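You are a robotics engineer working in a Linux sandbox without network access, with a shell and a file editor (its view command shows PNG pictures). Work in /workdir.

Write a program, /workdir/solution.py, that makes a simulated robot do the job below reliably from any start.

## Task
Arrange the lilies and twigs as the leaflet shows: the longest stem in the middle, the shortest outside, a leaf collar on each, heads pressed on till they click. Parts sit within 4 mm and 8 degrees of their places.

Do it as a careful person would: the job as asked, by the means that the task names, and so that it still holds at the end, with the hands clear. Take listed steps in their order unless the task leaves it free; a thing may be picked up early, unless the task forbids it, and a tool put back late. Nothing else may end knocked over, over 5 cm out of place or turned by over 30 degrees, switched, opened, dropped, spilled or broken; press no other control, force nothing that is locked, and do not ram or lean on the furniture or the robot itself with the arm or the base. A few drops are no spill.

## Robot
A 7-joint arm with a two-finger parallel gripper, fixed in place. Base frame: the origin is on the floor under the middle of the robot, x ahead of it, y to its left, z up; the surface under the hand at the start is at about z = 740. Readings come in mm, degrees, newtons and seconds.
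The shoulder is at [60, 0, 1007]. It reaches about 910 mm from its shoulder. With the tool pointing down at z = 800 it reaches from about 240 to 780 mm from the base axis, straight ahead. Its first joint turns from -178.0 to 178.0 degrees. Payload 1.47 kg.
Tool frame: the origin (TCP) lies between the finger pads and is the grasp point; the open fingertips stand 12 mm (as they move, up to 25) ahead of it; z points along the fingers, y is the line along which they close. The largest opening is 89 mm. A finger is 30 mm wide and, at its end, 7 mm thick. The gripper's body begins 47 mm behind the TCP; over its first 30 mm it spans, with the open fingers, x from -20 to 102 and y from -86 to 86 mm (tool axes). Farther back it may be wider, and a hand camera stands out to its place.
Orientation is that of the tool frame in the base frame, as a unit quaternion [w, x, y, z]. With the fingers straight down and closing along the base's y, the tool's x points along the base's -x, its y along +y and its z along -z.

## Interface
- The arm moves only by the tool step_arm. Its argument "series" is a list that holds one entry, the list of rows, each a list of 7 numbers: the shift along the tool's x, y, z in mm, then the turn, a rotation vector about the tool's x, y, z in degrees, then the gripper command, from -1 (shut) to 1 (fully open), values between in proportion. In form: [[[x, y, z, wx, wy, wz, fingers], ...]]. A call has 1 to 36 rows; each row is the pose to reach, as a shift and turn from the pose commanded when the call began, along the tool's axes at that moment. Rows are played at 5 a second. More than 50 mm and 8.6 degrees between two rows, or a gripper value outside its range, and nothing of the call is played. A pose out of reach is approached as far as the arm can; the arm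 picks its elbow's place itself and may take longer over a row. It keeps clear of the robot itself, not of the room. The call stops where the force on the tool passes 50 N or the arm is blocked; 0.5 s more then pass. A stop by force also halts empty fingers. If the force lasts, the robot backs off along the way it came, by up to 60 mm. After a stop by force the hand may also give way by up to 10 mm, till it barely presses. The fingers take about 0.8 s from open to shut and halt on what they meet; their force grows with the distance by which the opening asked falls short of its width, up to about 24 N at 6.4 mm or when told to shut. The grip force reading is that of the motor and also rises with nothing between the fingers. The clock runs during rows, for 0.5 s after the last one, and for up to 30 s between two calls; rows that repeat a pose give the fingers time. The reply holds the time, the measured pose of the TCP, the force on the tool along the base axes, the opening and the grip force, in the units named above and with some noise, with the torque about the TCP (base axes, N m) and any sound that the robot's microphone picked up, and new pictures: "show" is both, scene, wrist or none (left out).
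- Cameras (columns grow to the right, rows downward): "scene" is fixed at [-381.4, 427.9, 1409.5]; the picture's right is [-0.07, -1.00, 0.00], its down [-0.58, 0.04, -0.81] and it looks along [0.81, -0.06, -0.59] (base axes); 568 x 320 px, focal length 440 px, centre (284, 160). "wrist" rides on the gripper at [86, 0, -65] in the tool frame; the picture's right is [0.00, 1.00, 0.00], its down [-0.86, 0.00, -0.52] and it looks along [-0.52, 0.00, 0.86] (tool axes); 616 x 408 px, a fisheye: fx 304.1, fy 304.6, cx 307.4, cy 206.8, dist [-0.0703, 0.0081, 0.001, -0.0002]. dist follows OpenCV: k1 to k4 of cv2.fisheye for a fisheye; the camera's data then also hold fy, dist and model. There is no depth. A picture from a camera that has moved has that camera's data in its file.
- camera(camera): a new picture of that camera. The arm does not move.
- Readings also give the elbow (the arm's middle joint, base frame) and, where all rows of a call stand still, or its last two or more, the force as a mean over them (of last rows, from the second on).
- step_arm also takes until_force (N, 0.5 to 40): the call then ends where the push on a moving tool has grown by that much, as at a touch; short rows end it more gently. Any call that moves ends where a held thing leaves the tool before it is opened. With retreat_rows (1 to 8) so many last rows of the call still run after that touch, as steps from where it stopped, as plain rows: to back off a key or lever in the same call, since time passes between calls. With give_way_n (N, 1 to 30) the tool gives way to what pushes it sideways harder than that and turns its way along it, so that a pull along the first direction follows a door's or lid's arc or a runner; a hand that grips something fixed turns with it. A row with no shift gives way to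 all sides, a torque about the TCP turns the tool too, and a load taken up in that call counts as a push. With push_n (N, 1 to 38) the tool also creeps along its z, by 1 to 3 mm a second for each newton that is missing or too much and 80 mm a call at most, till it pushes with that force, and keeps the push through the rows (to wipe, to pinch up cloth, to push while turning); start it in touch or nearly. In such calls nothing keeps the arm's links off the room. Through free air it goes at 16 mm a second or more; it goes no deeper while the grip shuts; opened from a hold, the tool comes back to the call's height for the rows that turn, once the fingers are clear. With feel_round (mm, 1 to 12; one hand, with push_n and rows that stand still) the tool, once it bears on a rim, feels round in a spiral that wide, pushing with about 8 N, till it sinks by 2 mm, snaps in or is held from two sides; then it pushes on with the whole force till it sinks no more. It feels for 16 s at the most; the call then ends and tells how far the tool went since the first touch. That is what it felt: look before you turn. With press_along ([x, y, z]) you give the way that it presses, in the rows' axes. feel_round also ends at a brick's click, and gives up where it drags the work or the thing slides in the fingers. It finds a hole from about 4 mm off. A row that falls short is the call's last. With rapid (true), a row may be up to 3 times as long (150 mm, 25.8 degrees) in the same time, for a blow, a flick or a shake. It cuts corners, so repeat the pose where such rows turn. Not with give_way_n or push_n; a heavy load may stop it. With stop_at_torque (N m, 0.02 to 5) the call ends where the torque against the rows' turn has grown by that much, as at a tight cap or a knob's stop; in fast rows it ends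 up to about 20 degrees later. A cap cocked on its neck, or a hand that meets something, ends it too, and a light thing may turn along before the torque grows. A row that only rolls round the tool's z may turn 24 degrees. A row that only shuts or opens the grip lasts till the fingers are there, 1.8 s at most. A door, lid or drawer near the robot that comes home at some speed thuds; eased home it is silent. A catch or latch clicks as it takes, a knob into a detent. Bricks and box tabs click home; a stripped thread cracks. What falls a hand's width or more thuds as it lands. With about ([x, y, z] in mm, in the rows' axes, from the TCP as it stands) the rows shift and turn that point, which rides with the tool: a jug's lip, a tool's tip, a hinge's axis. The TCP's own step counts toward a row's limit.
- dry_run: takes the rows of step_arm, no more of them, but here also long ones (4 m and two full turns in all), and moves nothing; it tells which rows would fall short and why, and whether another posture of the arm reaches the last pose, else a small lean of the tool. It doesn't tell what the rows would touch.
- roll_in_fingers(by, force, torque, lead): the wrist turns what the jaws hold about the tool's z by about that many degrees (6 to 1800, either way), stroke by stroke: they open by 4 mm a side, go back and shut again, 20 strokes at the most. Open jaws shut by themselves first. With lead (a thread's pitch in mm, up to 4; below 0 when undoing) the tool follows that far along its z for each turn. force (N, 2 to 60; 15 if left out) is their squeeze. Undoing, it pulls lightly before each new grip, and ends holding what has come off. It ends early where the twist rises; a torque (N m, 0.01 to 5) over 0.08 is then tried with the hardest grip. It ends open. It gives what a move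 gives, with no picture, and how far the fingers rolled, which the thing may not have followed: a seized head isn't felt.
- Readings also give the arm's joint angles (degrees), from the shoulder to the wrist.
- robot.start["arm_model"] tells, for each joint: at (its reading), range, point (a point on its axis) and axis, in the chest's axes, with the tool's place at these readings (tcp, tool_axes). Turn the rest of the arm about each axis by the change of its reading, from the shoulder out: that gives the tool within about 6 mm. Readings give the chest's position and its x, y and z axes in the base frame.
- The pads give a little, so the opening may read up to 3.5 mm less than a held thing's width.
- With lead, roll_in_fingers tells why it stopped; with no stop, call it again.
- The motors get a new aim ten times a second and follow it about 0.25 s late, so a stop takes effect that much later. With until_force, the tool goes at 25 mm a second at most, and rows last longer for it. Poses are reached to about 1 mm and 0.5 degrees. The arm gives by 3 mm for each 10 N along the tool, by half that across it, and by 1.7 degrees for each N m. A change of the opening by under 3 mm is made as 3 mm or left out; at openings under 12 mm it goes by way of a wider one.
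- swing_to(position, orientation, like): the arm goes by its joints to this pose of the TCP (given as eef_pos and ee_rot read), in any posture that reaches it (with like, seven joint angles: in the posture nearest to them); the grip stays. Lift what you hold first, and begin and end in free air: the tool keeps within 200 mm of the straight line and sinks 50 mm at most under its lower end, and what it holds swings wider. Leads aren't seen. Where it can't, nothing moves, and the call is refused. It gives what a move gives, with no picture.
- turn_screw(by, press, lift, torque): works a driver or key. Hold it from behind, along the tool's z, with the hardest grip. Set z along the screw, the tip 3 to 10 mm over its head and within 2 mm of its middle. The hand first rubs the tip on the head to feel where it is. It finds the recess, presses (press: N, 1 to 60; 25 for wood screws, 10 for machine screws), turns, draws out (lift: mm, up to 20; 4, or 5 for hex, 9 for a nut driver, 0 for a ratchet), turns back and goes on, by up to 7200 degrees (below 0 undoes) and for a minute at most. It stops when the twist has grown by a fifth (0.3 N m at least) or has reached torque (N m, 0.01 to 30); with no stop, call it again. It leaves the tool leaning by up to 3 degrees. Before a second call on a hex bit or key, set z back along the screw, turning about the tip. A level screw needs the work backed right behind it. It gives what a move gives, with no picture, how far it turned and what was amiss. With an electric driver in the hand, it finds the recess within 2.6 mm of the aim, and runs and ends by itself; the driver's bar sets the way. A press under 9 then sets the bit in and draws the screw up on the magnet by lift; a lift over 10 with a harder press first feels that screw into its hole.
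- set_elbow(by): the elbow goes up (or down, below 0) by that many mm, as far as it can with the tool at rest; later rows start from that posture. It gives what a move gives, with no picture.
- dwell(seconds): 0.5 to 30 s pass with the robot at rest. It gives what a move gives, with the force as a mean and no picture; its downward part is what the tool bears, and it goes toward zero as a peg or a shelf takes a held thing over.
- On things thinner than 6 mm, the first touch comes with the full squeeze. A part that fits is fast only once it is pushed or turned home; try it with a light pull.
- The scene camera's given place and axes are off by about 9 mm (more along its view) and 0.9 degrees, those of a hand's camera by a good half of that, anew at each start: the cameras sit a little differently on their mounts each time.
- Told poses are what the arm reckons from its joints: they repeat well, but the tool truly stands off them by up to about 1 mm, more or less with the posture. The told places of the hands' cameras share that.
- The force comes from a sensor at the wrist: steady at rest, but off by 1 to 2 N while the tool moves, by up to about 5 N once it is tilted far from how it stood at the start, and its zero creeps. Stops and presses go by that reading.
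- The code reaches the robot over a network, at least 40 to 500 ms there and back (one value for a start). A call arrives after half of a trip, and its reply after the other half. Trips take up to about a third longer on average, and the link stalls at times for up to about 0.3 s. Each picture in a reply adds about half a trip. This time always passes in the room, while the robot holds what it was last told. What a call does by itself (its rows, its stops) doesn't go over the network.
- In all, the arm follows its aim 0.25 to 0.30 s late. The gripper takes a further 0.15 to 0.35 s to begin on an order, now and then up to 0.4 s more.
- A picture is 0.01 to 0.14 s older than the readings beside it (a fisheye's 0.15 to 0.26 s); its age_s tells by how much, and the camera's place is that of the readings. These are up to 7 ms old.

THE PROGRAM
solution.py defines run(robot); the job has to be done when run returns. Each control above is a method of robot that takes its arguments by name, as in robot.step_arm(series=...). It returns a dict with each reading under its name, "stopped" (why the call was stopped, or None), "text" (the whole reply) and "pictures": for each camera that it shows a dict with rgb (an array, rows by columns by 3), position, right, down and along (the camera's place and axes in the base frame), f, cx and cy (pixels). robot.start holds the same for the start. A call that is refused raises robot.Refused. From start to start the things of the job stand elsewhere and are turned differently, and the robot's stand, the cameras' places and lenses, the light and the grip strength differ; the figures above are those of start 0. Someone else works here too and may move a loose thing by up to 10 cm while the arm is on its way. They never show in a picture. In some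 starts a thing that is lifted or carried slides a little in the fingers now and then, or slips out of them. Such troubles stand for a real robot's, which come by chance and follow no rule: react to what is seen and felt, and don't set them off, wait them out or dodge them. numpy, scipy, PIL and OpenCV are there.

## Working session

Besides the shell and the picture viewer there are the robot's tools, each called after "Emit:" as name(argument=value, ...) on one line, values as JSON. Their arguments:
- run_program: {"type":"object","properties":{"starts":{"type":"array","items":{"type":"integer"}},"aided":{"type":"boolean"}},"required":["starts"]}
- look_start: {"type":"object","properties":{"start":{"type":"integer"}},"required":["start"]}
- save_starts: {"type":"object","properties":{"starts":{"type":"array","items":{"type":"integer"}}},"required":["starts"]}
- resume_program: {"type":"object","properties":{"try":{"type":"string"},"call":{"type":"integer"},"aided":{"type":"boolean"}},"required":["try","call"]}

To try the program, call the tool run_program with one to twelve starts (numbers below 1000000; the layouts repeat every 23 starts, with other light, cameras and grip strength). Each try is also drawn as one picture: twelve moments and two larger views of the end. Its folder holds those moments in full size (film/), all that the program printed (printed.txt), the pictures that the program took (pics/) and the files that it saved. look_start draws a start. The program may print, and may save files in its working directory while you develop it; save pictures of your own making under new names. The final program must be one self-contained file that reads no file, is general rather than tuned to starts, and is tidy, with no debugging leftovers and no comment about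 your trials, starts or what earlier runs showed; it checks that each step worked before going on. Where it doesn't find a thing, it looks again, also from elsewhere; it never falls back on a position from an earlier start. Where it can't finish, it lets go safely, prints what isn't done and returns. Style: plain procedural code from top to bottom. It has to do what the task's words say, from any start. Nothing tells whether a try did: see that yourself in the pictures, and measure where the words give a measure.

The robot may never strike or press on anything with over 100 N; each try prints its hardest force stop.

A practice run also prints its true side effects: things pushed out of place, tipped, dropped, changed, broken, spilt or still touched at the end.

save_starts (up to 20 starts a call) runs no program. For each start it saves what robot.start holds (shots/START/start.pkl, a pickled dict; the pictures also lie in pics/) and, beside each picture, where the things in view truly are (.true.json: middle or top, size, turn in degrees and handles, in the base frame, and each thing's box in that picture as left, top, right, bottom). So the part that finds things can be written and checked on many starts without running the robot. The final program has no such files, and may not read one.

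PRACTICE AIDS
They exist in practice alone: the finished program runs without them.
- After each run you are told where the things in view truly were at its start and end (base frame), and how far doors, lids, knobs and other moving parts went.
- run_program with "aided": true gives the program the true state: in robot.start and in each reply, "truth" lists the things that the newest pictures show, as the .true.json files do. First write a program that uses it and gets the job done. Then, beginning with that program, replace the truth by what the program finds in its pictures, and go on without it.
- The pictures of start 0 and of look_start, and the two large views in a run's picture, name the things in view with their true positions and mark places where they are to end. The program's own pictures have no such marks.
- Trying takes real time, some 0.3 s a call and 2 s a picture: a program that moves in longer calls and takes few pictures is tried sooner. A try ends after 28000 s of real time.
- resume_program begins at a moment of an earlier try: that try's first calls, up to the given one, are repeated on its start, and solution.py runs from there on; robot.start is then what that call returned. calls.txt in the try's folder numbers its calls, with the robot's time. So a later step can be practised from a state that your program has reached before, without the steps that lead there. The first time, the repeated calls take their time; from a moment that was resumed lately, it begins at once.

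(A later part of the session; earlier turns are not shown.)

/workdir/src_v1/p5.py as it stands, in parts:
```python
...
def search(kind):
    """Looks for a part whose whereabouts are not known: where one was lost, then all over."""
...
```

```bash
cd /workdir; sed -n 1,175p runs/045_start213/log.txt | cut -c1-220
```

```text
  found twig standing [207. 615. 811.] 0.69 [ 0. -0.  1.]
  found twig standing [258. 543. 811.] 0.68 [ 0. -0.  1.]
  found twig standing [321. 591. 811.] 0.64 [ 0. -0.  1.]
  found twig standing [270. 663. 811.] 0.65 [ 0. -0.  1.]
  found long standing [ 87. 549. 811.] 0.40 [0. 0. 1.]
  found medium standing [ 87. 549. 811.] 0.47 [0. 0. 1.]
  found short standing [ 87. 549. 811.] 0.74 [ 0. -0.  1.]
  found long standing [156. 453. 811.] 0.48 [ 0. -0.  1.]
  found medium standing [156. 453. 811.] 0.76 [ 0. -0.  1.]
  found short standing [156. 453. 811.] 0.57 [-0.  0.  1.]
  found long standing [120. 501. 811.] 0.45 [-0. -0.  1.]
  found medium standing [120. 501. 811.] 0.48 [-0.  0.  1.]
  found short standing [120. 501. 811.] 0.77 [0. 0. 1.]
  found long standing [135. 585. 811.] 0.53 [-0.  0.  1.]
  found medium standing [135. 585. 811.] 0.77 [ 0. -0.  1.]
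  found long standing [171. 534. 811.] 0.78 [ 0. -0.  1.]
  found yellow lying [657. 279. 770.] 0.71 [-0.7 -0.7  0.3]
  found yellow lying [780. -48. 758.] 0.46 [-0.9 -0.3  0.3]
  found white lying [837. 108. 758.] 0.59 [-0.3 -0.9  0.3]
  found white lying [594.  63. 770.] 0.62 [ 0.7 -0.7  0.3]
  found white lying [621.  48. 770.] 0.63 [-0.8  0.5  0.3]
  found collar standing [537. 180. 760.] 0.80 [-0.  0.  1.]
  found collar standing [309. 327. 748.] 0.77 [-0.  0.  1.]
  found collar standing [414. 144. 748.] 0.79 [0. 0. 1.]
  found collar standing [564. 423. 748.] 0.77 [-0.  0.  1.]
  found collar standing [801. 276. 748.] 0.69 [-0.  0.  1.]
  found collar standing [816. 282. 748.] 0.68 [-0.  0.  1.]
  found collar standing [834. 285. 748.] 0.38 [-0.1  0.4  0.9]
  found collar standing [777. 258. 760.] 0.29 [0.  0.7 0.7]
  found collar standing [789. 264. 748.] 0.42 [0.5 0.8 0.4]
  found collar lying [801. 276. 748.] 0.45 [ 0.9 -0.5  0.1]
  found collar lying [816. 282. 748.] 0.49 [-0.1 -0.4 -0.9]
  found collar lying [834. 285. 748.] 0.50 [-0.1 -0.4 -0.9]
  found collar lying [777. 258. 760.] 0.34 [ 0.5 -0.1 -0.8]
  found collar lying [789. 264. 748.] 0.43 [0.5 0.8 0.3]
  found collar lying [825. 288. 761.] 0.48 [-0.  -0.4 -0.9]
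  found collar lying [798. 279. 761.] 0.44 [ 0.9 -0.5  0.1]
  found collar lying [783. 264. 761.] 0.33 [ 0.5 -0.1 -0.8]
  found collar lying [771. 261. 773.] 0.43 [0.5 0.8 0.3]
  found collar lying [840. 294. 761.] 0.49 [-0.1 -0.4 -0.9]
world call 22 t 57.1 mount [-2.35, -0.04, 0.1, 0.67, -0.02, -0.31] table 740 {} stand [445.9 390.2 740.    0.    0.  -41.4]
=== step 0 [('twig', 5, 0)] call 22 t 57 real 148
plan white [578.4  80.3 765.4] n 26 (array([61.5, 49.6, 45. ,  0. ,  2. ]), '66+111', array([-13.2,  33.6,  -0.1,  96. ,  38.4,  72.2,  -2.2]))
  fit part white #27 p14 d [ 2.6  0.6 -0.3  0.1 -3.3  0.5] score 0.60 
plan white [578.9  81.  764.9] n 11 (array([61.5, 49.6, 45. ,  0. ,  2. ]), '70+115', array([-12.4,  30.1,  -0.2, 101.2,  39.7,  67.3,  -3.5]))
  fit part white #30 p15 d [-2.  -0.4  0.3 -0.4  2.5 -2.5] score 0.45 
  found white lying [578.9  81.  782. ] 0.35 [-0.8 -0.4  0.4]
  found white lying [599.9  48.  798. ] 0.46 [-0.6  0.7  0.1]
plan white [578.5  80.6 765.5] n 9 (array([61.5, 49.6, 45. ,  0. ,  2. ]), '71+115', array([-12.4,  33. ,  -0. ,  96.2,  37. ,  71.2,   0.3]))
gap 48.0 49.6 [-0.1  0.3 -0.3  0.1  0.3 -0.3]
hub [  75.   -14.     4.9   87.     0.   106.  -132.7]
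untwist [-33.4  29.5  30.  101.1  24.5  65.3  13. ] [  75.   -14.     4.9   87.    -0.   106.  -132.7]
  fit load white #43 p17 d [-1.7  0.2 -0.2 -0.  -1.   0.4] score 0.36 0.33 
hub [ 12.4 -14.   -0.9  87.    0.  106.  121.1]
  call 46 stopped in row 5: the held thing left the tool; the commanded pose is now the measured one ['heard: thud']
TROUBLE the white head slipped out of the fingers 
=== step 0 [('twig', 5, 0)] call 46 t 154 real 237
  call 47 None ['heard: thud']
  fit stand stand #54 p21 d [ 0.3 -0.3  0.   0.   0.   0.1] score 0.28 0.28 3.68 
  found white lying [ 14.7 492.8 770. ] 0.39 [-0.7  0.6  0.4]
  found white lying [-24.3 849.8 786. ] 0.32 [-0.8 -0.5  0.4]
  found white lying [ -9.3 516.8 758. ] 0.27 [-0.8  0.5  0.3]
  found white lying [-36.3 543.8 758. ] 0.27 [-0.7  0.6  0.5]
  found white lying [-51.3 834.8 770. ] 0.23 [-0.8 -0.6  0.3]
  found white lying [257.7 705.8 770. ] 0.21 [-0.8 -0.3  0.5]
  found white lying [412.7 617.8 786. ] 0.61 [ 0.7 -0.5  0.6]
plan collar [563.  424.4 751.4] n 23 (array([12., 14.,  0.,  0.,  0.]), '22+79', array([40.4, 44.3, -0.1, 74.8, -0.5, 60.4, 78.3]))
  fit part collar #70 p29 d [ 0.6  1.2  0.2  0.5 -1.3  0.2] score 0.83 
plan collar [562.  423.7 751.6] n 11 (array([12., 14.,  0.,  0.,  0.]), '24+79', array([39.8, 44.9,  0.1, 73.5,  0.7, 61.7, 77.1]))
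  fit part collar #73 p30 d [ 0.2 -0.3  0.2  0.2  0.  -0.1] score 0.80 
plan collar [562.1 424.1 751.8] n 10 (array([12., 14.,  0.,  0.,  0.]), '22+79', array([39.9, 45.3,  0.1, 72.9,  0.6, 62.3, 77.3]))
gap 14.0 14 [ 0.2  0.3  0.  -0.1  0.1  0.1]
  fit load collar #81 p32 d [-0.3 -0.9 -0.1 -0.1 -0.4 -0. ] score 0.67 0.68 
=== step 0 [('twig', 5, 0)] call 86 t 276 real 334
plan white [386.6 648.3 769.9] n 0 None
plan twig [205.6 615.9 850.7] n 1 (array([182. ,   6.7,   0. ,   0. ,   0. ]), '12+22', array([75.7, 33.1, -0.1, 62.3,  1.7, 83.9, 84.6]))
plan twig [259.3 543.1 850.7] n 1 (array([182. ,   6.7,   0. ,   0. ,   0. ]), '12+22', array([68.9, 20.3, -0. , 81.5,  1.5, 78.1, 77.4]))
plan twig [323.3 590.1 850.7] n 1 (array([182. ,   6.7,   0. ,   0. ,   0. ]), '12+22', array([65.1, 37.9, -0. , 54.5,  1.5, 87.1, 73.3]))
plan twig [269.8 662.6 850.7] n 1 (array([165. ,   6.7, -24. ,  -0. ,   0. ]), '48+6', array([  81.7,   27.5,   -2. ,   80.8,  -20.9,   58.5, -114.8]))
gone white [386.6 648.3 769.9]
  found white lying [262.3 706.1 758. ] 0.37 [ 0.9 -0.1  0.4]
  found white lying [196.3 655.1 794. ] 0.36 [0.5 0.8 0. ]
  found white lying [424.3 406.1 822. ] 0.37 [-0.1  0.8  0.6]
  found white lying [340.3 472.1 822. ] 0.20 [0.9 0.2 0.4]
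  found white lying [148.3 475.1 822. ] 0.40 [ 0.6 -0.7  0.4]
  found white lying [442.3 592.1 786. ] 0.30 [-0.4  0.8  0.3]
  fit part twig #90 p34 d [ 1.1 -0.   0.   0.2 -0.3 -7.8] score 0.71 
plan twig [323.3 589.5 850.7] n 1 (array([182. ,   6.7,   0. ,   0. ,   0. ]), '20+25', array([65.3, 37.6, -0. , 55. ,  1.1, 86.8, 81.3]))
  fit part twig #93 p35 d [ 0.6  0.1  0.   0.  -0.3 -1.8] score 0.69 
plan twig [323.4 589.5 850.8] n 1 (array([182. ,   6.7,   0. ,   0. ,   0. ]), '14+25', array([65.4, 37.9, -0. , 54.5,  0.8, 87.2, 83.2]))
gap 6.4 6.7 [ 0.2 -0.9  0.2  0.7  0.   0.1]
  fit load twig #100 p37 d [-0.2  0.3  0.2 -1.6  0.3 -2.3] score 0.51 0.51 
  fit stand stand #100 p37 d [-0.3  0.2  0.   0.   0.  -0.1] score 0.33 0.33 1.43 
  fit load twig #103 p39 d [-0.   0.3  0.  -0.2  0.2  0.7] score 0.50 0.50 
  fit foot twig #103 p39 d [ 0.3  0.3  0.   0.1 -0.1  0. ] score 71.31 0.40 0.01 0.00 
  fit stand stand #103 p39 d [ 0.1 -0.   0.   0.   0.  -0.1] score 0.33 0.33 2.93 
  socket 5 [0.7 0.  0. ] 0.32 0.98
engage [-0.4  0. ] False height -0.3 of 27.5 [-0.4, 0.6, 0.5]
  fit stand stand #109 p41 d [-0.4 -0.5  0.   0.   0.  -0. ] score 0.30 0.30 1.55 
  fit placed5 twig #109 p41 d [ 0.8  0.  -0.  -1.5 -2.4 -0. ] score 0.51 0.94 
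=== step 1 [('twig', 6, 0)] call 109 t 336 real 385
plan white [409. 396. 810.] n 6 (array([ 61.5,  56. , -55. ,   0. ,   0. ]), '26+93', array([ 52.1,   8.9,  -0. , 118.5,  -4.8,  43.6, 143.6]))
gone white [409. 396. 810.]
  found white lying [216. 314. 786.] 0.66 [-0.8  0.6  0.3]
  found white lying [510. 311. 822.] 0.32 [0.1 0.9 0.4]
  found white lying [369. 446. 822.] 0.27 [ 0.5 -0.8  0.3]
  found white lying [240. 296. 786.] 0.60 [-0.8  0.5  0.3]
  found white lying [543. 302. 794.] 0.31 [-0.8  0.6 -0.2]
  found white lying [618. 413. 770.] 0.27 [-0.8  0.2  0.6]
TROUBLE the white head has been moved 
=== step 1 [('twig', 6, 0)] call 113 t 347 real 399
  found white lying [336. 197. 786.] 0.46 [-0.6  0.6  0.5]
  found white lying [207. 320. 770.] 0.55 [ 0.5 -0.5  0.7]
plan twig [205.6 615.9 850.7] n 1 (array([182. ,   6.7,   0. ,   0. ,   0. ]), '12+9', array([75.7, 33.1, -0.1, 62.3,  1.7, 83.9, 84.6]))
plan twig [259.3 543.1 850.7] n 1 (array([182. ,   6.7,   0. ,   0. ,   0. ]), '12+9', array([68.9, 20.3, -0. , 81.5,  1.5, 78.1, 77.4]))
plan twig [269.8 662.6 850.7] n 1 (array([165. ,   6.7, -24. ,  -0. ,   0. ]), '48+17', array([  81.7,   27.5,   -2. ,   80.8,  -20.9,   58.5, -114.8]))
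  fit part twig #121 p47 d [ -0.1  -0.5   0.    0.1   0.1 -11. ] score 0.77 
plan twig [258.8 542.7 850.7] n 1 (array([182. ,   6.7,   0. ,   0. ,   0. ]), '24+6', array([68.9, 20. , -0. , 82. ,  1.5, 77.8, 88.5]))
  fit part twig #124 p48 d [ 0.5  0.2  0.   0.  -0.2  2.1] score 0.76 
plan twig [258.9 542.5 850.8] n 1 (array([182. ,   6.7,   0. ,   0. ,   0. ]), '14+6', array([69. , 20.1, -0. , 81.8,  1.4, 77.9, 86.6]))
gap 6.8 6.7 [ 0.2 -0.2 -0.1  0.5 -0.1  0.3]
  fit load twig #133 p50 d [-1.1 -0.3  0.2 -1.6  0.5  0.7] score 0.63 0.62 
  fit stand stand #133 p50 d [0.1 0.7 0.  0.  0.  0.1] score 0.32 0.32 1.78 
  fit load twig #136 p52 d [-0.2 -0.  -0.1 -0.  -0.4  0.3] score 0.58 0.59 
  fit foot twig #136 p52 d [-0.6 -0.5  0.  -0.2  0.2  0. ] score 51.88 -0.79 0.01 -0.00 
  fit stand stand #136 p52 d [-0.   0.1  0.   0.   0.  -0. ] score 0.32 0.32 3.62 
  socket 6 [ 0.6  0.1 -0. ] 0.27 1.00
engage [-0.4  0. ] True height -2.0 of 27.5 [-0.3, 0.9, 0.2]
  fit stand stand #142 p54 d [-0.  -0.2  0.   0.   0.   0. ] score 0.28 0.28 2.00 
  fit placed6 twig #142 p54 d [-0.7  0.  -0.  -1.6  1.5 -0. ] score 0.54 1.00 
=== step 2 [('twig', 7, 0)] call 142 t 420 real 454
plan twig [205.6 615.9 850.7] n 1 (array([182. ,   6.7,   0. ,   0. ,   0. ]), '12+13', array([75.7, 33.1, -0.1, 62.3,  1.7, 83.9, 84.6]))
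plan twig [269.8 662.6 850.7] n 1 (array([165. ,   6.7, -24. ,  -0. ,   0. ]), '48+7', array([  81.7,   27.5,   -2. ,   80.8,  -20.9,   58.5, -114.8]))
  fit part twig #145 p56 d [  1.   -1.4   0.   -0.3  -0.3 -11.9] score 0.73 
plan twig [205.3 615.  850.8] n 1 (array([182. ,   6.7,   0. ,   0. ,   0. ]), '24+13', array([75.7, 33.9, -0.1, 61. ,  1.7, 84.9, 96.5]))
  fit part twig #148 p57 d [ 0.2  0.9  0.   0.4 -0.2  2. ] score 0.70 
plan twig [205.3 615.2 850.8] n 1 (array([182. ,   6.7,   0. ,   0. ,   0. ]), '15+13', array([75.9, 33.6, -0.1, 61.5,  1.3, 84.6, 94.8]))
gap 6.8 6.7 [-0.  -0.5 -0.6  0.4 -0.  -0.2]
  fit load twig #157 p59 d [-0.5 -0.2  0.4 -1.4  0.1 -0.1] score 0.59 0.59 
  fit stand stand #157 p59 d [0.4 0.  0.  0.  0.  0. ] score 0.27 0.27 1.78 
  fit load twig #160 p61 d [ 0.  -0.2  0.  -0.1  0.   0.6] score 0.54 0.57 
  fit foot twig #160 p61 d [-0.3 -0.3  0.  -0.1  0.1 -0. ] score 104.85 -0.40 0.00 -0.00 
  fit stand stand #160 p61 d [ 0.3 -0.1  0.   0.   0.   0. ] score 0.29 0.29 3.67 
  socket 7 [ 0.5 -0.  -0.1] 0.29 1.00
engage [-0.4  0. ] True height -0.3 of 27.5 [-0.7, 0.8, 3.3]
  fit stand stand #166 p63 d [-0.3 -0.3  0.   0.   0.  -0.1] score 0.27 0.27 2.00 
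  fit placed7 twig #166 p63 d [-0.3  0.2 -0.  -1.7  1.4 -0. ] score 0.52 1.00 
=== step 3 [('twig', 8, 0)] call 166 t 475 real 498
plan twig [269.8 662.6 850.7] n 1 (array([165. ,   6.7, -24. ,  -0. ,   0. ]), '48+18', array([  81.7,   27.5,   -2. ,   80.8,  -20.9,   58.5, -114.8]))
  fit part twig #171 p65 d [  0.2   2.6  -0.    1.2  -0.5 -10.9] score 0.64 
plan twig [269.7 663.6 850.7] n 1 (array([165. ,   6.7, -24. ,  -0. ,   0. ]), '62+7', array([  83.4,   32.7,   -1.6,   72.1,  -23.7,   66.7, -102.9]))
  fit part twig #174 p66 d [ 0.3 -1.2  0.  -0.6 -0.2  1.5] score 0.62 
plan twig [269.6 663.6 850.8] n 1 (array([165. ,   6.7, -24. ,  -0. ,   0. ]), '50+7', array([  83. ,   32.5,   -1.6,   72.3,  -23. ,   66.3, -105. ]))
gap 6.8 6.7 [-0.2 -0.8  0.1  0.4  0.  -0.3]
  fit load twig #184 p68 d [ 0.2 -0.1 -0.4 -1.3  0.1 -4.8] score 0.52 0.54 
  fit stand stand #184 p68 d [ 0.7 -1.4  0.   0.   0.  -0. ] score 0.24 0.24 1.68 
  fit load twig #187 p70 d [ 0.7  0.4 -0.1 -0.  -0.8 -5.6] score 0.51 0.51 
  fit foot twig #187 p70 d [-0.5 -4.7  0.1 -1.6  0.2  0. ] score 26.06 4.15 0.84 -1.99 
  fit stand stand #187 p70 d [ 0.4 -0.2  0.   0.   0.  -0. ] score 0.25 0.25 3.58 
  socket 8 [-0.2  0.1  0. ] 0.34 1.00
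engage [-0.4  0. ] False height 26.0 of 27.5 [0.6, 0.4, 1.0]
engage [-2.  0.] True height -1.8 of 27.5 [-0.2, 1.2, 0.5]
  fit stand stand #196 p72 d [ 0.3  0.2  0.   0.   0.  -0. ] score 0.23 0.23 2.00 
  fit placed8 twig #196 p72 d [-0.4  0.9 -0.  -0.4  2.5 -0. ] score 0.58 0.92 
=== step 4 [('long', 2, 0)] call 196 t 547 real 545
plan long [170.4 535.8 821. ] n 1 (array([122.,   6.,   0.,   0.,   0.]), '10+2', array([78.3, 14.9,  0. , 98.9,  0.1, 66.1,  3.2]))
  fit part long #202 p74 d [-0.3 -1.9  0.  -1.1  0.2 -0. ] score 0.78 
plan long [170.3 535.3 821. ] n 1 (array([122.,   6.,   0.,   0.,   0.]), '12+2', array([78.3, 16.3,  0. , 96.8,  0.1, 67.9,  3.3]))
  fit part long #205 p75 d [-0.2 -0.  -0.   0.   0.1 -0. ] score 0.78 
plan long [170.3 535.3 821. ] n 1 (array([122.,   6.,   0.,   0.,   0.]), '10+2', array([78.3, 16.2,  0. , 96.9,  0.1, 67.9,  3.2]))
gap 6.0 6 [-0.1 -0.7 -0.   0.  -0.  -0. ]
  fit load long #212 p77 d [-0.5 -0.1  0.3 -0.1 -0.4 -0. ] score 0.80 0.80 
  fit stand stand #212 p77 d [-1.5  0.3  0.   0.   0.   0.1] score 0.28 0.28 2.00 
  fit load long #215 p79 d [-0.3 -0.2  0.1  0.1 -0.3 -0. ] score 0.79 0.79 
  fit stand stand #215 p79 d [-0.1  0.1  0.   0.   0.   0. ] score 0.28 0.28 4.00 
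```

```bash
cd /workdir; ls runs/045_start213; sed -n 20,52p runs/045_start213/calls.txt | cut -c1-200; grep -n -E "^(3[5-9]|4[0-8])\b|call (3[5-9]|4[0-8])\b" runs/045_start213/replies.txt | cut -c1-260 | head -30; cat runs/045_start213/printed.txt | head -20
```

```text
calls.txt
film
film.png
fits.pkl
log.txt
pics
printed.txt
replies.txt
solution.py
states.pkl
world.pkl
20 52.2 s step_arm
21 56.0 s step_arm
22 57.1 s step_arm
23 89.6 s step_arm
24 93.6 s step_arm
25 96.8 s step_arm
26 98.3 s step_arm
27 100.0 s step_arm
28 104.4 s step_arm
29 106.4 s step_arm
30 108.5 s step_arm
31 115.6 s step_arm
32 118.8 s step_arm
33 120.8 s step_arm
34 123.8 s step_arm
35 129.8 s step_arm
36 131.4 s swing_to
37 133.0 s swing_to
38 134.5 s swing_to
39 136.0 s swing_to
40 141.8 s step_arm
41 142.6 s step_arm
42 143.8 s step_arm
43 145.4 s step_arm
44 151.3 s step_arm
45 152.7 s step_arm
46 154.4 s step_arm
47 157.0 s step_arm
48 163.5 s step_arm
49 168.7 s step_arm
50 170.4 s step_arm
51 172.6 s step_arm
52 177.9 s step_arm
36:35 129.8 [596.7, 51.6, 882.8] [0.1, 0.8, 0.4] 48.0 28.1 [-33.  30.  30. 101.  24.  65.  13.] None []
37:36 131.4 [533.2, 217.4, 961.8] [0.4, 0.1, 0.4] 48.0 27.3 [ -6.  19.  23.  98.  19.  76. -24.] None []
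38:37 133.0 [413.1, 338.7, 1053.0] [0.1, -0.3, 0.7] 48.0 27.7 [ 20.   8.  18.  94.  12.  86. -60.] None []
39:38 134.5 [260.1, 389.1, 1145.6] [0.5, 0.0, -0.1] 48.0 27.9 [ 48.  -3.  12.  91.   6.  96. -96.] None []
40:39 136.0 [120.7, 359.6, 1233.3] [-0.1, 0.4, -0.1] 48.0 27.3 [  73.  -14.    6.   87.    0.  106. -133.] None []
41:40 141.8 [-24.0, 648.2, 829.2] [0.2, 0.7, 0.2] 48.0 27.9 [  89.   34.   15.  102.  -71.   36. -130.] None []
42:41 142.6 [-25.6, 647.5, 831.8] [0.0, 1.1, 0.2] 48.0 27.6 [  89.   34.   16.  102.  -70.   36. -131.] None []
43:42 143.8 [-42.8, 643.8, 820.8] [0.0, 1.2, 0.2] 48.0 27.8 [  91.   35.   16.  102.  -72.   37. -128.] None []
44:43 145.4 [-8.8, 650.4, 840.4] [-0.1, 1.1, 0.1] 48.0 27.6 [  87.   33.   16.  103.  -70.   35. -133.] None []
45:44 151.3 [-24.7, 624.9, 879.6] [0.0, 1.3, 0.2] 48.0 27.3 [  86.   25.   19.  108.  -66.   37. -135.] None []
46:45 152.7 [-25.9, 624.2, 969.6] [0.0, 1.1, -0.2] 48.0 27.5 [  83.   17.   24.  106.  -54.   44. -148.] None []
47:46 154.4 [51.7, 622.8, 991.4] [0.2, 1.4, -0.2] 26.8 2.3 [  80.   15.   21.  105.  -50.   47. -130.] stopped in row 5: the held thing left the tool; the commanded pose is now the measured one ['heard: thud']
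48:47 157.0 [32.4, 602.7, 1026.9] [0.0, 1.4, -0.3] 0.0 20.5 [  80.   10.   23.  106.  -46.   51. -132.] None ['heard: thud']
49:48 163.5 [241.4, 527.0, 1061.3] [0.1, 1.5, -0.8] 0.0 20.6 [ 70.   0.  12. 111. -41.  55. -28.] None []
Giving up: the white head is not where it was.
Not done: the white head at socket 3.
```

```bash
cd /workdir; cat src/p5.py | grep -v '#D' | sed -n 1,190p
```

```text
# ---------------------------------------------------------------- moving

def tool_pose():
    w, x, y, z = S.reading["ee_rot"]
    return pose_of(S.reading["eef_pos"], Rotation.from_quat([x, y, z, w]).as_matrix())


def posture():
    return np.array(S.reading["joint angles"], float)


def note(reply):
    """Takes in the readings of a reply, and notices when the fingers have lost their part."""
    S.reading, S.gap = reply, reply["finger_gap"]
    heard = " ".join(line for line in reply["text"].splitlines() if line.startswith("heard"))
    S.clicked |= "snap" in heard or "click" in heard
    S.alarmed |= "thud" in heard
    if S.load and (S.gap < 0.7 * S.load.grasp.width - 2.5 or "left" in (reply["stopped"] or "")):
        kind, S.load = S.load.kind, None
        S.last_seen.append((kind, tool_pose()[:3, 3]))
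        raise Trouble(f"the {NAMES[kind]} slipped out of the fingers")


def send(steps, **options):
    """Plays these steps, each a pose in the frame of the tool as it stands."""
    rows = np.column_stack([steps[:, :3, 3], rotation_vector(steps),
                            np.full(len(steps), 2 * S.order / FULL_GAP - 1)])
    note(S.robot.step_arm(series=[rows.tolist()], **options))


def play(step, pace=30, rest=0, **options):
    """Moves straight on by this step, pace mm in each row, then rests for some rows."""
    distance, angle = apart(np.eye(4), step)
    count = min(int(max(distance, 5 * angle) / pace) + 1, 36 - rest)
    send(between(np.eye(4), step, np.minimum(np.arange(1, count + rest + 1) / count, 1)), **options)


def check_arrival(goal):
    if S.reading["stopped"] or apart(tool_pose(), goal)[0] > 8:
        S.alarmed |= "force" in (S.reading["stopped"] or "")
        raise Trouble("the arm did not get where it was sent")


def go(goal, pace=30, rest=1, **options):
    """Goes straight to the goal through free air; gently where that leads close by something."""
    here = tool_pose()
    if apart(here, goal)[0] > 3 and clearance(line(here, goal)).min() < 18:
        options.setdefault("until_force", 10)
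    play(inv(here) @ goal, pace, rest, **options)
    check_arrival(goal)


def feel_toward(goal, force, pace=3):
    """Goes gently toward the goal; tells whether it got there without meeting anything."""
    play(inv(tool_pose()) @ goal, pace, until_force=force)
    return not S.reading["stopped"]


def set_fingers(gap):
    S.order = gap
    play(np.eye(4), rest=3)


def follow(poses, joints):
    """The postures that the arm takes up by itself along these poses, or None if it cannot."""
    postures = [joints]
    for pose in poses[::-5][::-1]:
        (after,), (reached,) = solve(pose[None], postures[-1], 8, margin=0)
        if not reached or np.abs(after - postures[-1]).max() > 35:
            return None
        postures.append(after)
    return np.array(postures)


def keeps_off_base(poses):
    radius = norm(poses[:, :2, 3], axis=1)
    return radius.min() > min(200, radius[0] - 4)


def straight_way(poses, joints, margin):
    """The posture at the end of a way that is free and within reach, or None."""
    free = keeps_off_base(poses) and clearance(poses).min() > margin
    postures = follow(poses, joints) if free else None
    if postures is None:
        return None
    distance = arm_distance(postures)
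    return postures[-1] if distance.min() > min(distance[0] - 3, 8) else None


def room_at(poses):
    """The margin to keep on short ways that begin or end at these poses."""
    return np.clip(clearance(np.array(poses)).min() - 1.5, 0.2, 5)


def exits_after(back, slants, pose, joints):
    """Ways out into free air that lead this far back along the tool, then up at these slants."""
    margin, corner, ways = room_at([pose]), pose @ shift(z=-back), []
    first = min(clearance(pose[None])[0] - 1.5, margin)
    start = straight_way(line(pose, corner), joints, first)
    for slant in slants if start is not None else ():
        here, reached = corner, start
        for rise in (0, 40, 90, 150, 220, 300):
            end, room = pose_of(rise * (UP + slant)) @ corner, margin if back + rise > 50 else first
            reached = straight_way(line(here, end), reached, room)
            if reached is None:
                break
            if (rise or not slant.any()) and clearance(end[None])[0] > 20:
                length = back + rise * (1 + norm(slant))
                ways.append((length, [corner] * bool(back) + [end], reached))
            here = end
    return ways


def exits(pose, joints):
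    """Ways from a pose out into free air: their lengths, corners and last postures."""
    angle = bearing(-pose[:3, 3]) + np.arange(0, 360, 45)
    slants = np.vstack([np.zeros(3), 0.7 * vectors(cos(angle), sin(angle), 0)])
    return ([way for back in (0, 50) for way in exits_after(back, slants[:2], pose, joints)]
            or [way for back in (0, 50, 110) for way in exits_after(back, slants, pose, joints)])


def ready_fingers(gap):
    """Sets the empty fingers to this opening, after going where they have room for that."""
    def has_room(pose):
        return min(clearance(pose[None], trial)[0] for trial in np.linspace(S.gap, gap, 5)) > 5

    if not has_room(tool_pose()):
        ways = [way for way in exits(tool_pose(), posture()) if has_room(way[1][-1])]
        go_by(min(ways, key=lambda way: way[0], default=(0, []))[1])
    before = S.order
    set_fingers(gap)
    if S.gap > gap + 4:
        set_fingers(before)
        raise Trouble("there was something between the fingers")


def swing_is_free(start, end, arm_margin):
    joints = np.linspace(start, end, int(np.abs(end - start).max() / 2.5) + 2)
    for samples in (joints[::6], joints):
        tools = forward(samples)[0]
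        if (not keeps_off_base(tools) or clearance(tools).min() < 15
                or arm_distance(samples).min() < arm_margin):
            return False
    return True


def arc_between(start, end):
    """The way of the tool when the joints turn evenly between two postures."""
    return forward(np.linspace(start, end, int(2 * np.abs(end - start).max()) + 2))[0]


def swing(arc):
    """Leads the tool along an arc."""
    distance, angle = apart(arc[:-1], arc[1:])
    rows = np.cumsum(np.maximum(distance / 32, angle / 5.5)).astype(int)
    arc = arc[1:][np.diff(rows, append=-1) != 0]
    for piece in np.array_split(arc, len(arc) // 25 + 1):
        send(inv(tool_pose()) @ piece)
        check_arrival(piece[-1])


def go_by(corners):
    for pose in corners:
        if apart(tool_pose(), pose)[0] > 2:
            go(pose, rest=0)


def arm_room(joints, way):
    """The least distance of the arm from everything, along a way that begins in this posture."""
    postures = follow(way, joints)
    return -np.inf if postures is None else arm_distance(postures).min()


def will_do(joints, planned, onward):
    """Whether a posture leaves the arm about as much room on the way onward as the planned one."""
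    return arm_room(joints, onward) >= min(arm_room(planned, onward) - 4, 12)


def swing_by_joints(end):
    """Turns the joints evenly to this posture, in stages; tells whether the robot would.

    High over the table, a stage that the robot refuses is left out."""
    stages = np.linspace(posture(), end, int(np.abs(end - posture()).max() / 40) + 2)[1:]
    tools = forward(stages)[0]
    for stage, tool in zip(stages, tools):
        x, y, z, w = Rotation.from_matrix(tool[:3, :3]).as_quat().tolist()
        try:
            note(S.robot.swing_to(position=tool[:3, 3].tolist(), orientation=[w, x, y, z],
```

```bash
cd /workdir; ls runs/045_start213/pics | head -50 | tr '\n' ' '; cat src/p5.py | grep -v '#D' | sed -n 190,290p
```

```text
000_scene.json 000_scene.png 000_wrist.json 000_wrist.png 001_wrist.json 001_wrist.png 002_wrist.json 002_wrist.png 003_wrist.json 003_wrist.png 008_wrist.json 008_wrist.png 011_wrist.json 011_wrist.png 014_wrist.json 014_wrist.png 016_wrist.json 016_wrist.png 019_wrist.json 019_wrist.png 022_wrist.json 022_wrist.png 025_wrist.json 025_wrist.png 027_wrist.json 027_wrist.png 030_wrist.json 030_wrist.png 036_wrist.json 036_wrist.png 037_wrist.json 037_wrist.png 041_wrist.json 041_wrist.png 057_wrist.json 057_wrist.png 058_wrist.json 058_wrist.png 067_wrist.json 067_wrist.png 068_wrist.json 068_wrist.png 071_wrist.json 071_wrist.png 072_wrist.json 072_wrist.png 075_wrist.json 075_wrist.png 076_wrist.json 076_wrist.png             note(S.robot.swing_to(position=tool[:3, 3].tolist(), orientation=[w, x, y, z],
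                                  like=stage.tolist()))
            check_arrival(tool)
        except S.robot.Refused:
            if min(tool_pose()[2, 3], *tools[:, 2, 3]) < S.table + 330:
                break
    return apart(tool_pose(), tools[-1])[0] < 8


def free_swing(ways_in):
    """The shortest pair of a way out from here and one of the ways in that a free swing joins,
    and the margin that the arm keeps in it; or None."""
    ways_out = exits(tool_pose(), posture())
    if not ways_out:
        return None
    margin = min(15, arm_distance(np.array([way[2] for way in ways_out])).max() - 3)
    pairs = sorted(product(ways_out, ways_in), key=lambda pair: pair[0][0] + pair[1][0])
    return next(((*pair, margin) for pair in pairs[:150]
                 if swing_is_free(pair[0][2], pair[1][2], margin)), None)


def route(goal, joints, onward):
    """Rises as little as is needed, swings over and comes down at the goal, if there is a way.

    Where the arm would not by itself take up a posture fit for the way onward, it is led to one.
    As it picks its own posture in rising, the swing is checked again before it begins."""
    ways_in = exits(goal, joints)
    for _ in range(3):
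        found = free_swing(ways_in)
        if found is None:
            break
        (_, out, start), (_, back, end), margin = found
        go_by(out)
        arc, corners = arc_between(start, end), [*back[::-1], goal]
        postures = follow(np.vstack([arc[::4], *map(line, corners, corners[1:])]), posture())
        if (postures is not None and (np.abs(postures[:, [0, 2]]) < [104, 80]).all()
                and arm_distance(postures).min() >= min(margin, 5)
                and np.diff(strain(np.array([joints, postures[-1]]))) < 18
                and will_do(postures[-1], joints, onward)):
            swing(arc)
        elif not swing_is_free(posture(), end, margin - 3):
            continue
        elif not swing_by_joints(end):
            break
        go_by(corners[1:])
        return True
    return False


def travel(goal, joints, then=None):
    """Brings the tool to the goal in about this posture, clear of all that is known, and so that
    it can then go straight on to another pose; if need be by way of a pose high over the table."""
    here, onward = tool_pose(), line(goal, goal if then is None else then)
    distance, angle = apart(here, goal)
    if distance < 150 and angle < 45:
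        there, margin = distance + angle < 2, room_at([here, goal])
        end = posture() if there else straight_way(line(here, goal), posture(), margin)
        if end is not None and will_do(end, joints, onward):
            return None if there else go(goal, rest=0)
    if route(goal, joints, onward):
        return None
    hubs = np.array([[joints[0], -14, joints[2], 87, 0, 106, joints[6]],
                     [bearing(goal[:3, 3]), -14, 0, 87, 0, 106, 0],
                     [bearing(here[:3, 3]), -14, 0, 87, 0, 106, 0]])
    hubs[:, [0, 2]] = np.clip(hubs[:, [0, 2]], [-75, -30], [75, 30])
    for hub, pose in zip(hubs, forward(hubs)[0]) if exits(goal, joints) else ():
        if route(pose, hub, pose[None]) and route(goal, joints, onward):
            return None
    S.setbacks += [goal, goal]
    raise Trouble("there is no free way to the next place")


def setback_cost(poses):
    """The cost of these poses of the tool for having led to trouble since the last success."""
    return sum(30 * ((distance < 40) & (angle < 25))
               for distance, angle in (apart(failed, poses) for failed in S.setbacks))


def check_arm_room(goal):
    if arm_room(posture(), line(tool_pose(), goal)) < -2:
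        raise Trouble("the arm has no room to go on")


def back_away():
    """Draws the hand back from whatever it is near, and a blocked arm from the robot's body."""
    here = tool_pose()
    ends = [here @ shift(z=-45), shift(z=45) @ here, shift(z=30) @ here @ shift(z=-30)]
    if "body" in (S.reading["stopped"] or "") and abs(posture()[0]) > 90:
        ends = turn(z=-5 * np.sign(posture()[0])) @ ends
    room = [clearance(line(here, end)[1:]).clip(None, 8).mean() for end in ends]
    feel_toward(ends[np.argmax(room)], 10, 5)


# ---------------------------------------------------------------- looking

def picture_at(pose):
    go(pose, rest=2, show="wrist")
    return S.reading["pictures"]["wrist"]


def look(pose):
```

View /workdir/runs/045_start213/film.png

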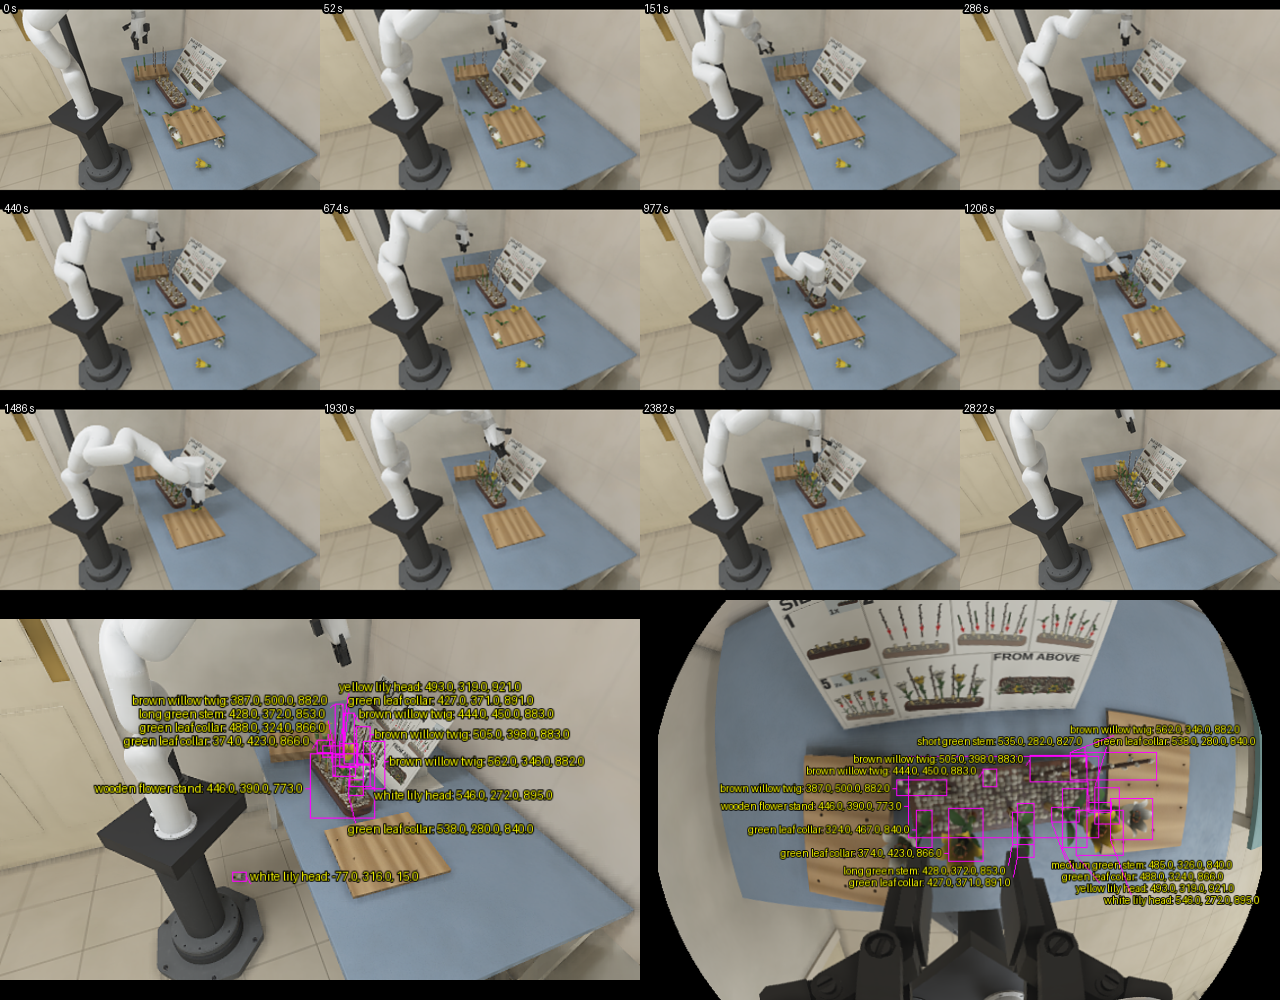

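```bash
cd /workdir; python - <<'E'
import re
def show(p,names):
    s=open(f'src/{p}.py').read()
    for n in names:
        m=re.search(r'^def '+n+r'\(.*?(?=^def |\Z)',s,re.S|re.M)
        print('\n'.join(l for l in m.group(0).rstrip().splitlines() if '#D' not in l));print()
show('p6',['free_spots','plan_grasp'])
show('p7',['set_aside','move_aside','free_up','in_the_way','fetch'])
E
grep -n "table" src/p1.py src/p3.py src/p4.py | grep -v '#D' | head -40
```

```text
def free_spots(part):
    """The three roomiest spots within easy reach and well inside the table's edge, and their costs.

    Tall things need more room round them."""
    grid = level_grid((400, 0), 700, 20, 0).reshape(-1, 3)
    grid[:, 2], reach = support_height(grid), norm(grid[:, :2], axis=1)
    grid = grid[(reach > 330) & (reach < 700) & (depth_in(S.outline, grid) > 70)
                & ~over_fixture("leaflet", grid, 90) & ~over_fixture("stand", grid)]
    balls = np.vstack([obstacles(part)] + [
        moved_balls(place_of(rod), SHAPES[rod.kind].balls[::4]) for rod in rods_in_place()])
    need = SHAPES[part.kind].middle + 45 + 0.6 * np.maximum(balls[:, 2] - grid[:, 2:], 0)
    room = (norm(balls[:, :2] - grid[:, None, :2], axis=-1) / need).min(1)
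    cost = (130 * (1.2 - np.minimum(room, 1.2)) + 0.03 * norm(grid - middle_of(part), axis=1)
            + 0.25 * np.maximum(0, abs(norm(grid[:, :2], axis=1) - 530) - 70)
            + 0.4 * np.maximum(0, 170 - depth_in(S.outline, grid))
            + np.maximum(0, abs(bearing(grid)) - 70))
    spots = []
    while len(spots) < 3 and len(grid):
        spots.append((grid[cost.argmin()], cost.min()))
        grid, cost = [values[norm(grid - spots[-1][0], axis=1) > 120] for values in (grid, cost)]
    return spots

def plan_grasp(part, places, previous=None):
    """The grasp that is best for both taking the part and putting it at one of the places."""
    puts, best = {}, None
    for grasp in sorted(feasible_grasps(part, places.direct, previous), key=lambda g: g.cost):
        cheapest_put = min((put.cost for put in puts.values() if put), default=0)
        if best and grasp.cost + 0.5 * cheapest_put > best.total or len(puts) > 25:
            break
        if grasp.style not in puts:
            puts[grasp.style] = plan_put(part, grasp, grasp.in_hand, places)
        grasp.put = puts[grasp.style]
        grasp.total = grasp.cost + grasp.put.cost if grasp.put else np.inf
        if grasp.total < (best.total if best else np.inf):
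            best = grasp
    return best

def set_aside():
    """Puts the part in the fingers back in the rack, or down on a free spot of the table."""
    plan = plan_for_load(spare_places(S.load.part))
    for _ in range(2):
        travel(plan.hover, plan.joints, tool_over(plan))
        views = look_twice(plan.hover, 20)
        see_load(views)
        see_foot(views)
        before, plan = plan, plan_for_load(spare_places(S.load.part))
        if apart(before.hover, plan.hover)[0] < 60:
            break
    travel(plan.hover, plan.joints, tool_over(plan))
    check_arm_room(tool_over(plan))
    if plan.entry:
        engage(plan)
    else:
        go(tool_over(plan, 10))
        feel_toward(tool_over(plan, -14), 4, 2)
    let_go(plan)

def move_aside(part):
    """Lays a part where it is easy to take; tells whether there was a way to do so."""
    step, in_place = part.step, part.pose
    part.pose, part.step = place_of(part), None
    try:
        places = spare_places(part)
        grasp = plan_grasp(part, places)
        if grasp is None:
            return False
        take(part, grasp, places)
    finally:
        if step is not None and part in S.parts:
            part.pose, part.step = in_place, step
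    set_aside()
    return True

def free_up(parts):
    """Lays one of these parts better, if need be after moving away what hems it in."""
    for part in parts:
        if move_aside(part):
            return
    for part in parts:
        see_part(part, look_around(middle_of(part), 280, (-40, 40), tilt=35), 3)

        def distance(other):
            return norm((middle_of(other) - middle_of(part))[:2]) - 40 * (other.kind in RODS)
        near = [other for other in S.parts if other is not part and distance(other) < 100
                and (other.step is None or other.kind == "twig")]
        for other in sorted(near, key=distance):
            if move_aside(other) and move_aside(part):
                return
    lose(parts[0])
    raise Trouble(f"no {NAMES[parts[0].kind]} can be taken as it lies")

def in_the_way(part):
    """Whether a loose part lies on the stand, or will be hard to take once the rods are there."""
    if part.step is not None or part.failures > 2:
        return False
    if over_fixture("stand", hull_points(part.kind, part.pose)).any():
        return True
    near = over_fixture("stand", middle_of(part)[None], 140)[0]
    if not near or next_step() > 0 or part.kind in RODS or part.tried:
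        return False
    known = S.parts
    S.parts = known + rods_in_place()
    cost = min((grasp.cost for grasp in feasible_grasps(part, direct=True)), default=np.inf)
    S.parts = known
    return cost > 90


# ---------------------------------------------------------------- the job

def fetch(step):
    """Takes a part for this step, or else makes one easier to take."""
    kind, places = STEPS[step][0], places_for(step)
    if not loose_parts(kind):
        search_table(kind)
    options = [(plan_grasp(part, places), part) for part in loose_parts(kind) if part.failures < 3]
    options = [(grasp.total + 60 * part.failures, grasp, part) for grasp, part in options if grasp]
    if not options:
        return free_up(sorted(loose_parts(kind), key=lambda part: part.failures))
    _, grasp, part = min(options, key=lambda option: option[0])
    awkward = kind in HEADS and (grasp.tilt < -70 or not grasp.put.exact)
    if not awkward or part.tried or not move_aside(part):
        take(part, grasp, places)

src/p1.py:34:S = Record()    # what is known of the robot and the table; filled in by run()
src/p1.py:240:    """A block on the table, known by its upright sides."""
src/p3.py:59:    """Spheres for all that stands on the table, with a margin round all but the target."""
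src/p3.py:67:    """About how far the points are from the table, the fixtures' bodies and the walls."""
src/p3.py:181:    """For each posture, how far the arm's links are from everything on the table.
src/p4.py:40:def find_table(views):
src/p4.py:41:    """The outline of the table top."""
src/p4.py:42:    grid = level_grid((400, 0), 1200, 10, S.table)
src/p4.py:47:        raise Trouble("the table was not seen")
src/p4.py:53:    height = np.full(points.shape[:-1], float(S.table))
src/p4.py:55:        height[over_fixture(name, points, margin)] = S.table + HEIGHTS[name]
src/p4.py:65:    grid = level_grid(centre, radius + 240, 6, S.table + rise)
src/p4.py:80:            best = score.max(), shift(x, y, S.table) @ turn(z=yaw)
src/p4.py:208:        pose = shift(x, y, S.table + HEIGHTS["rack"] - RACK_DEPTH) @ turn(z=bearing(pose[:3, 0]))
```

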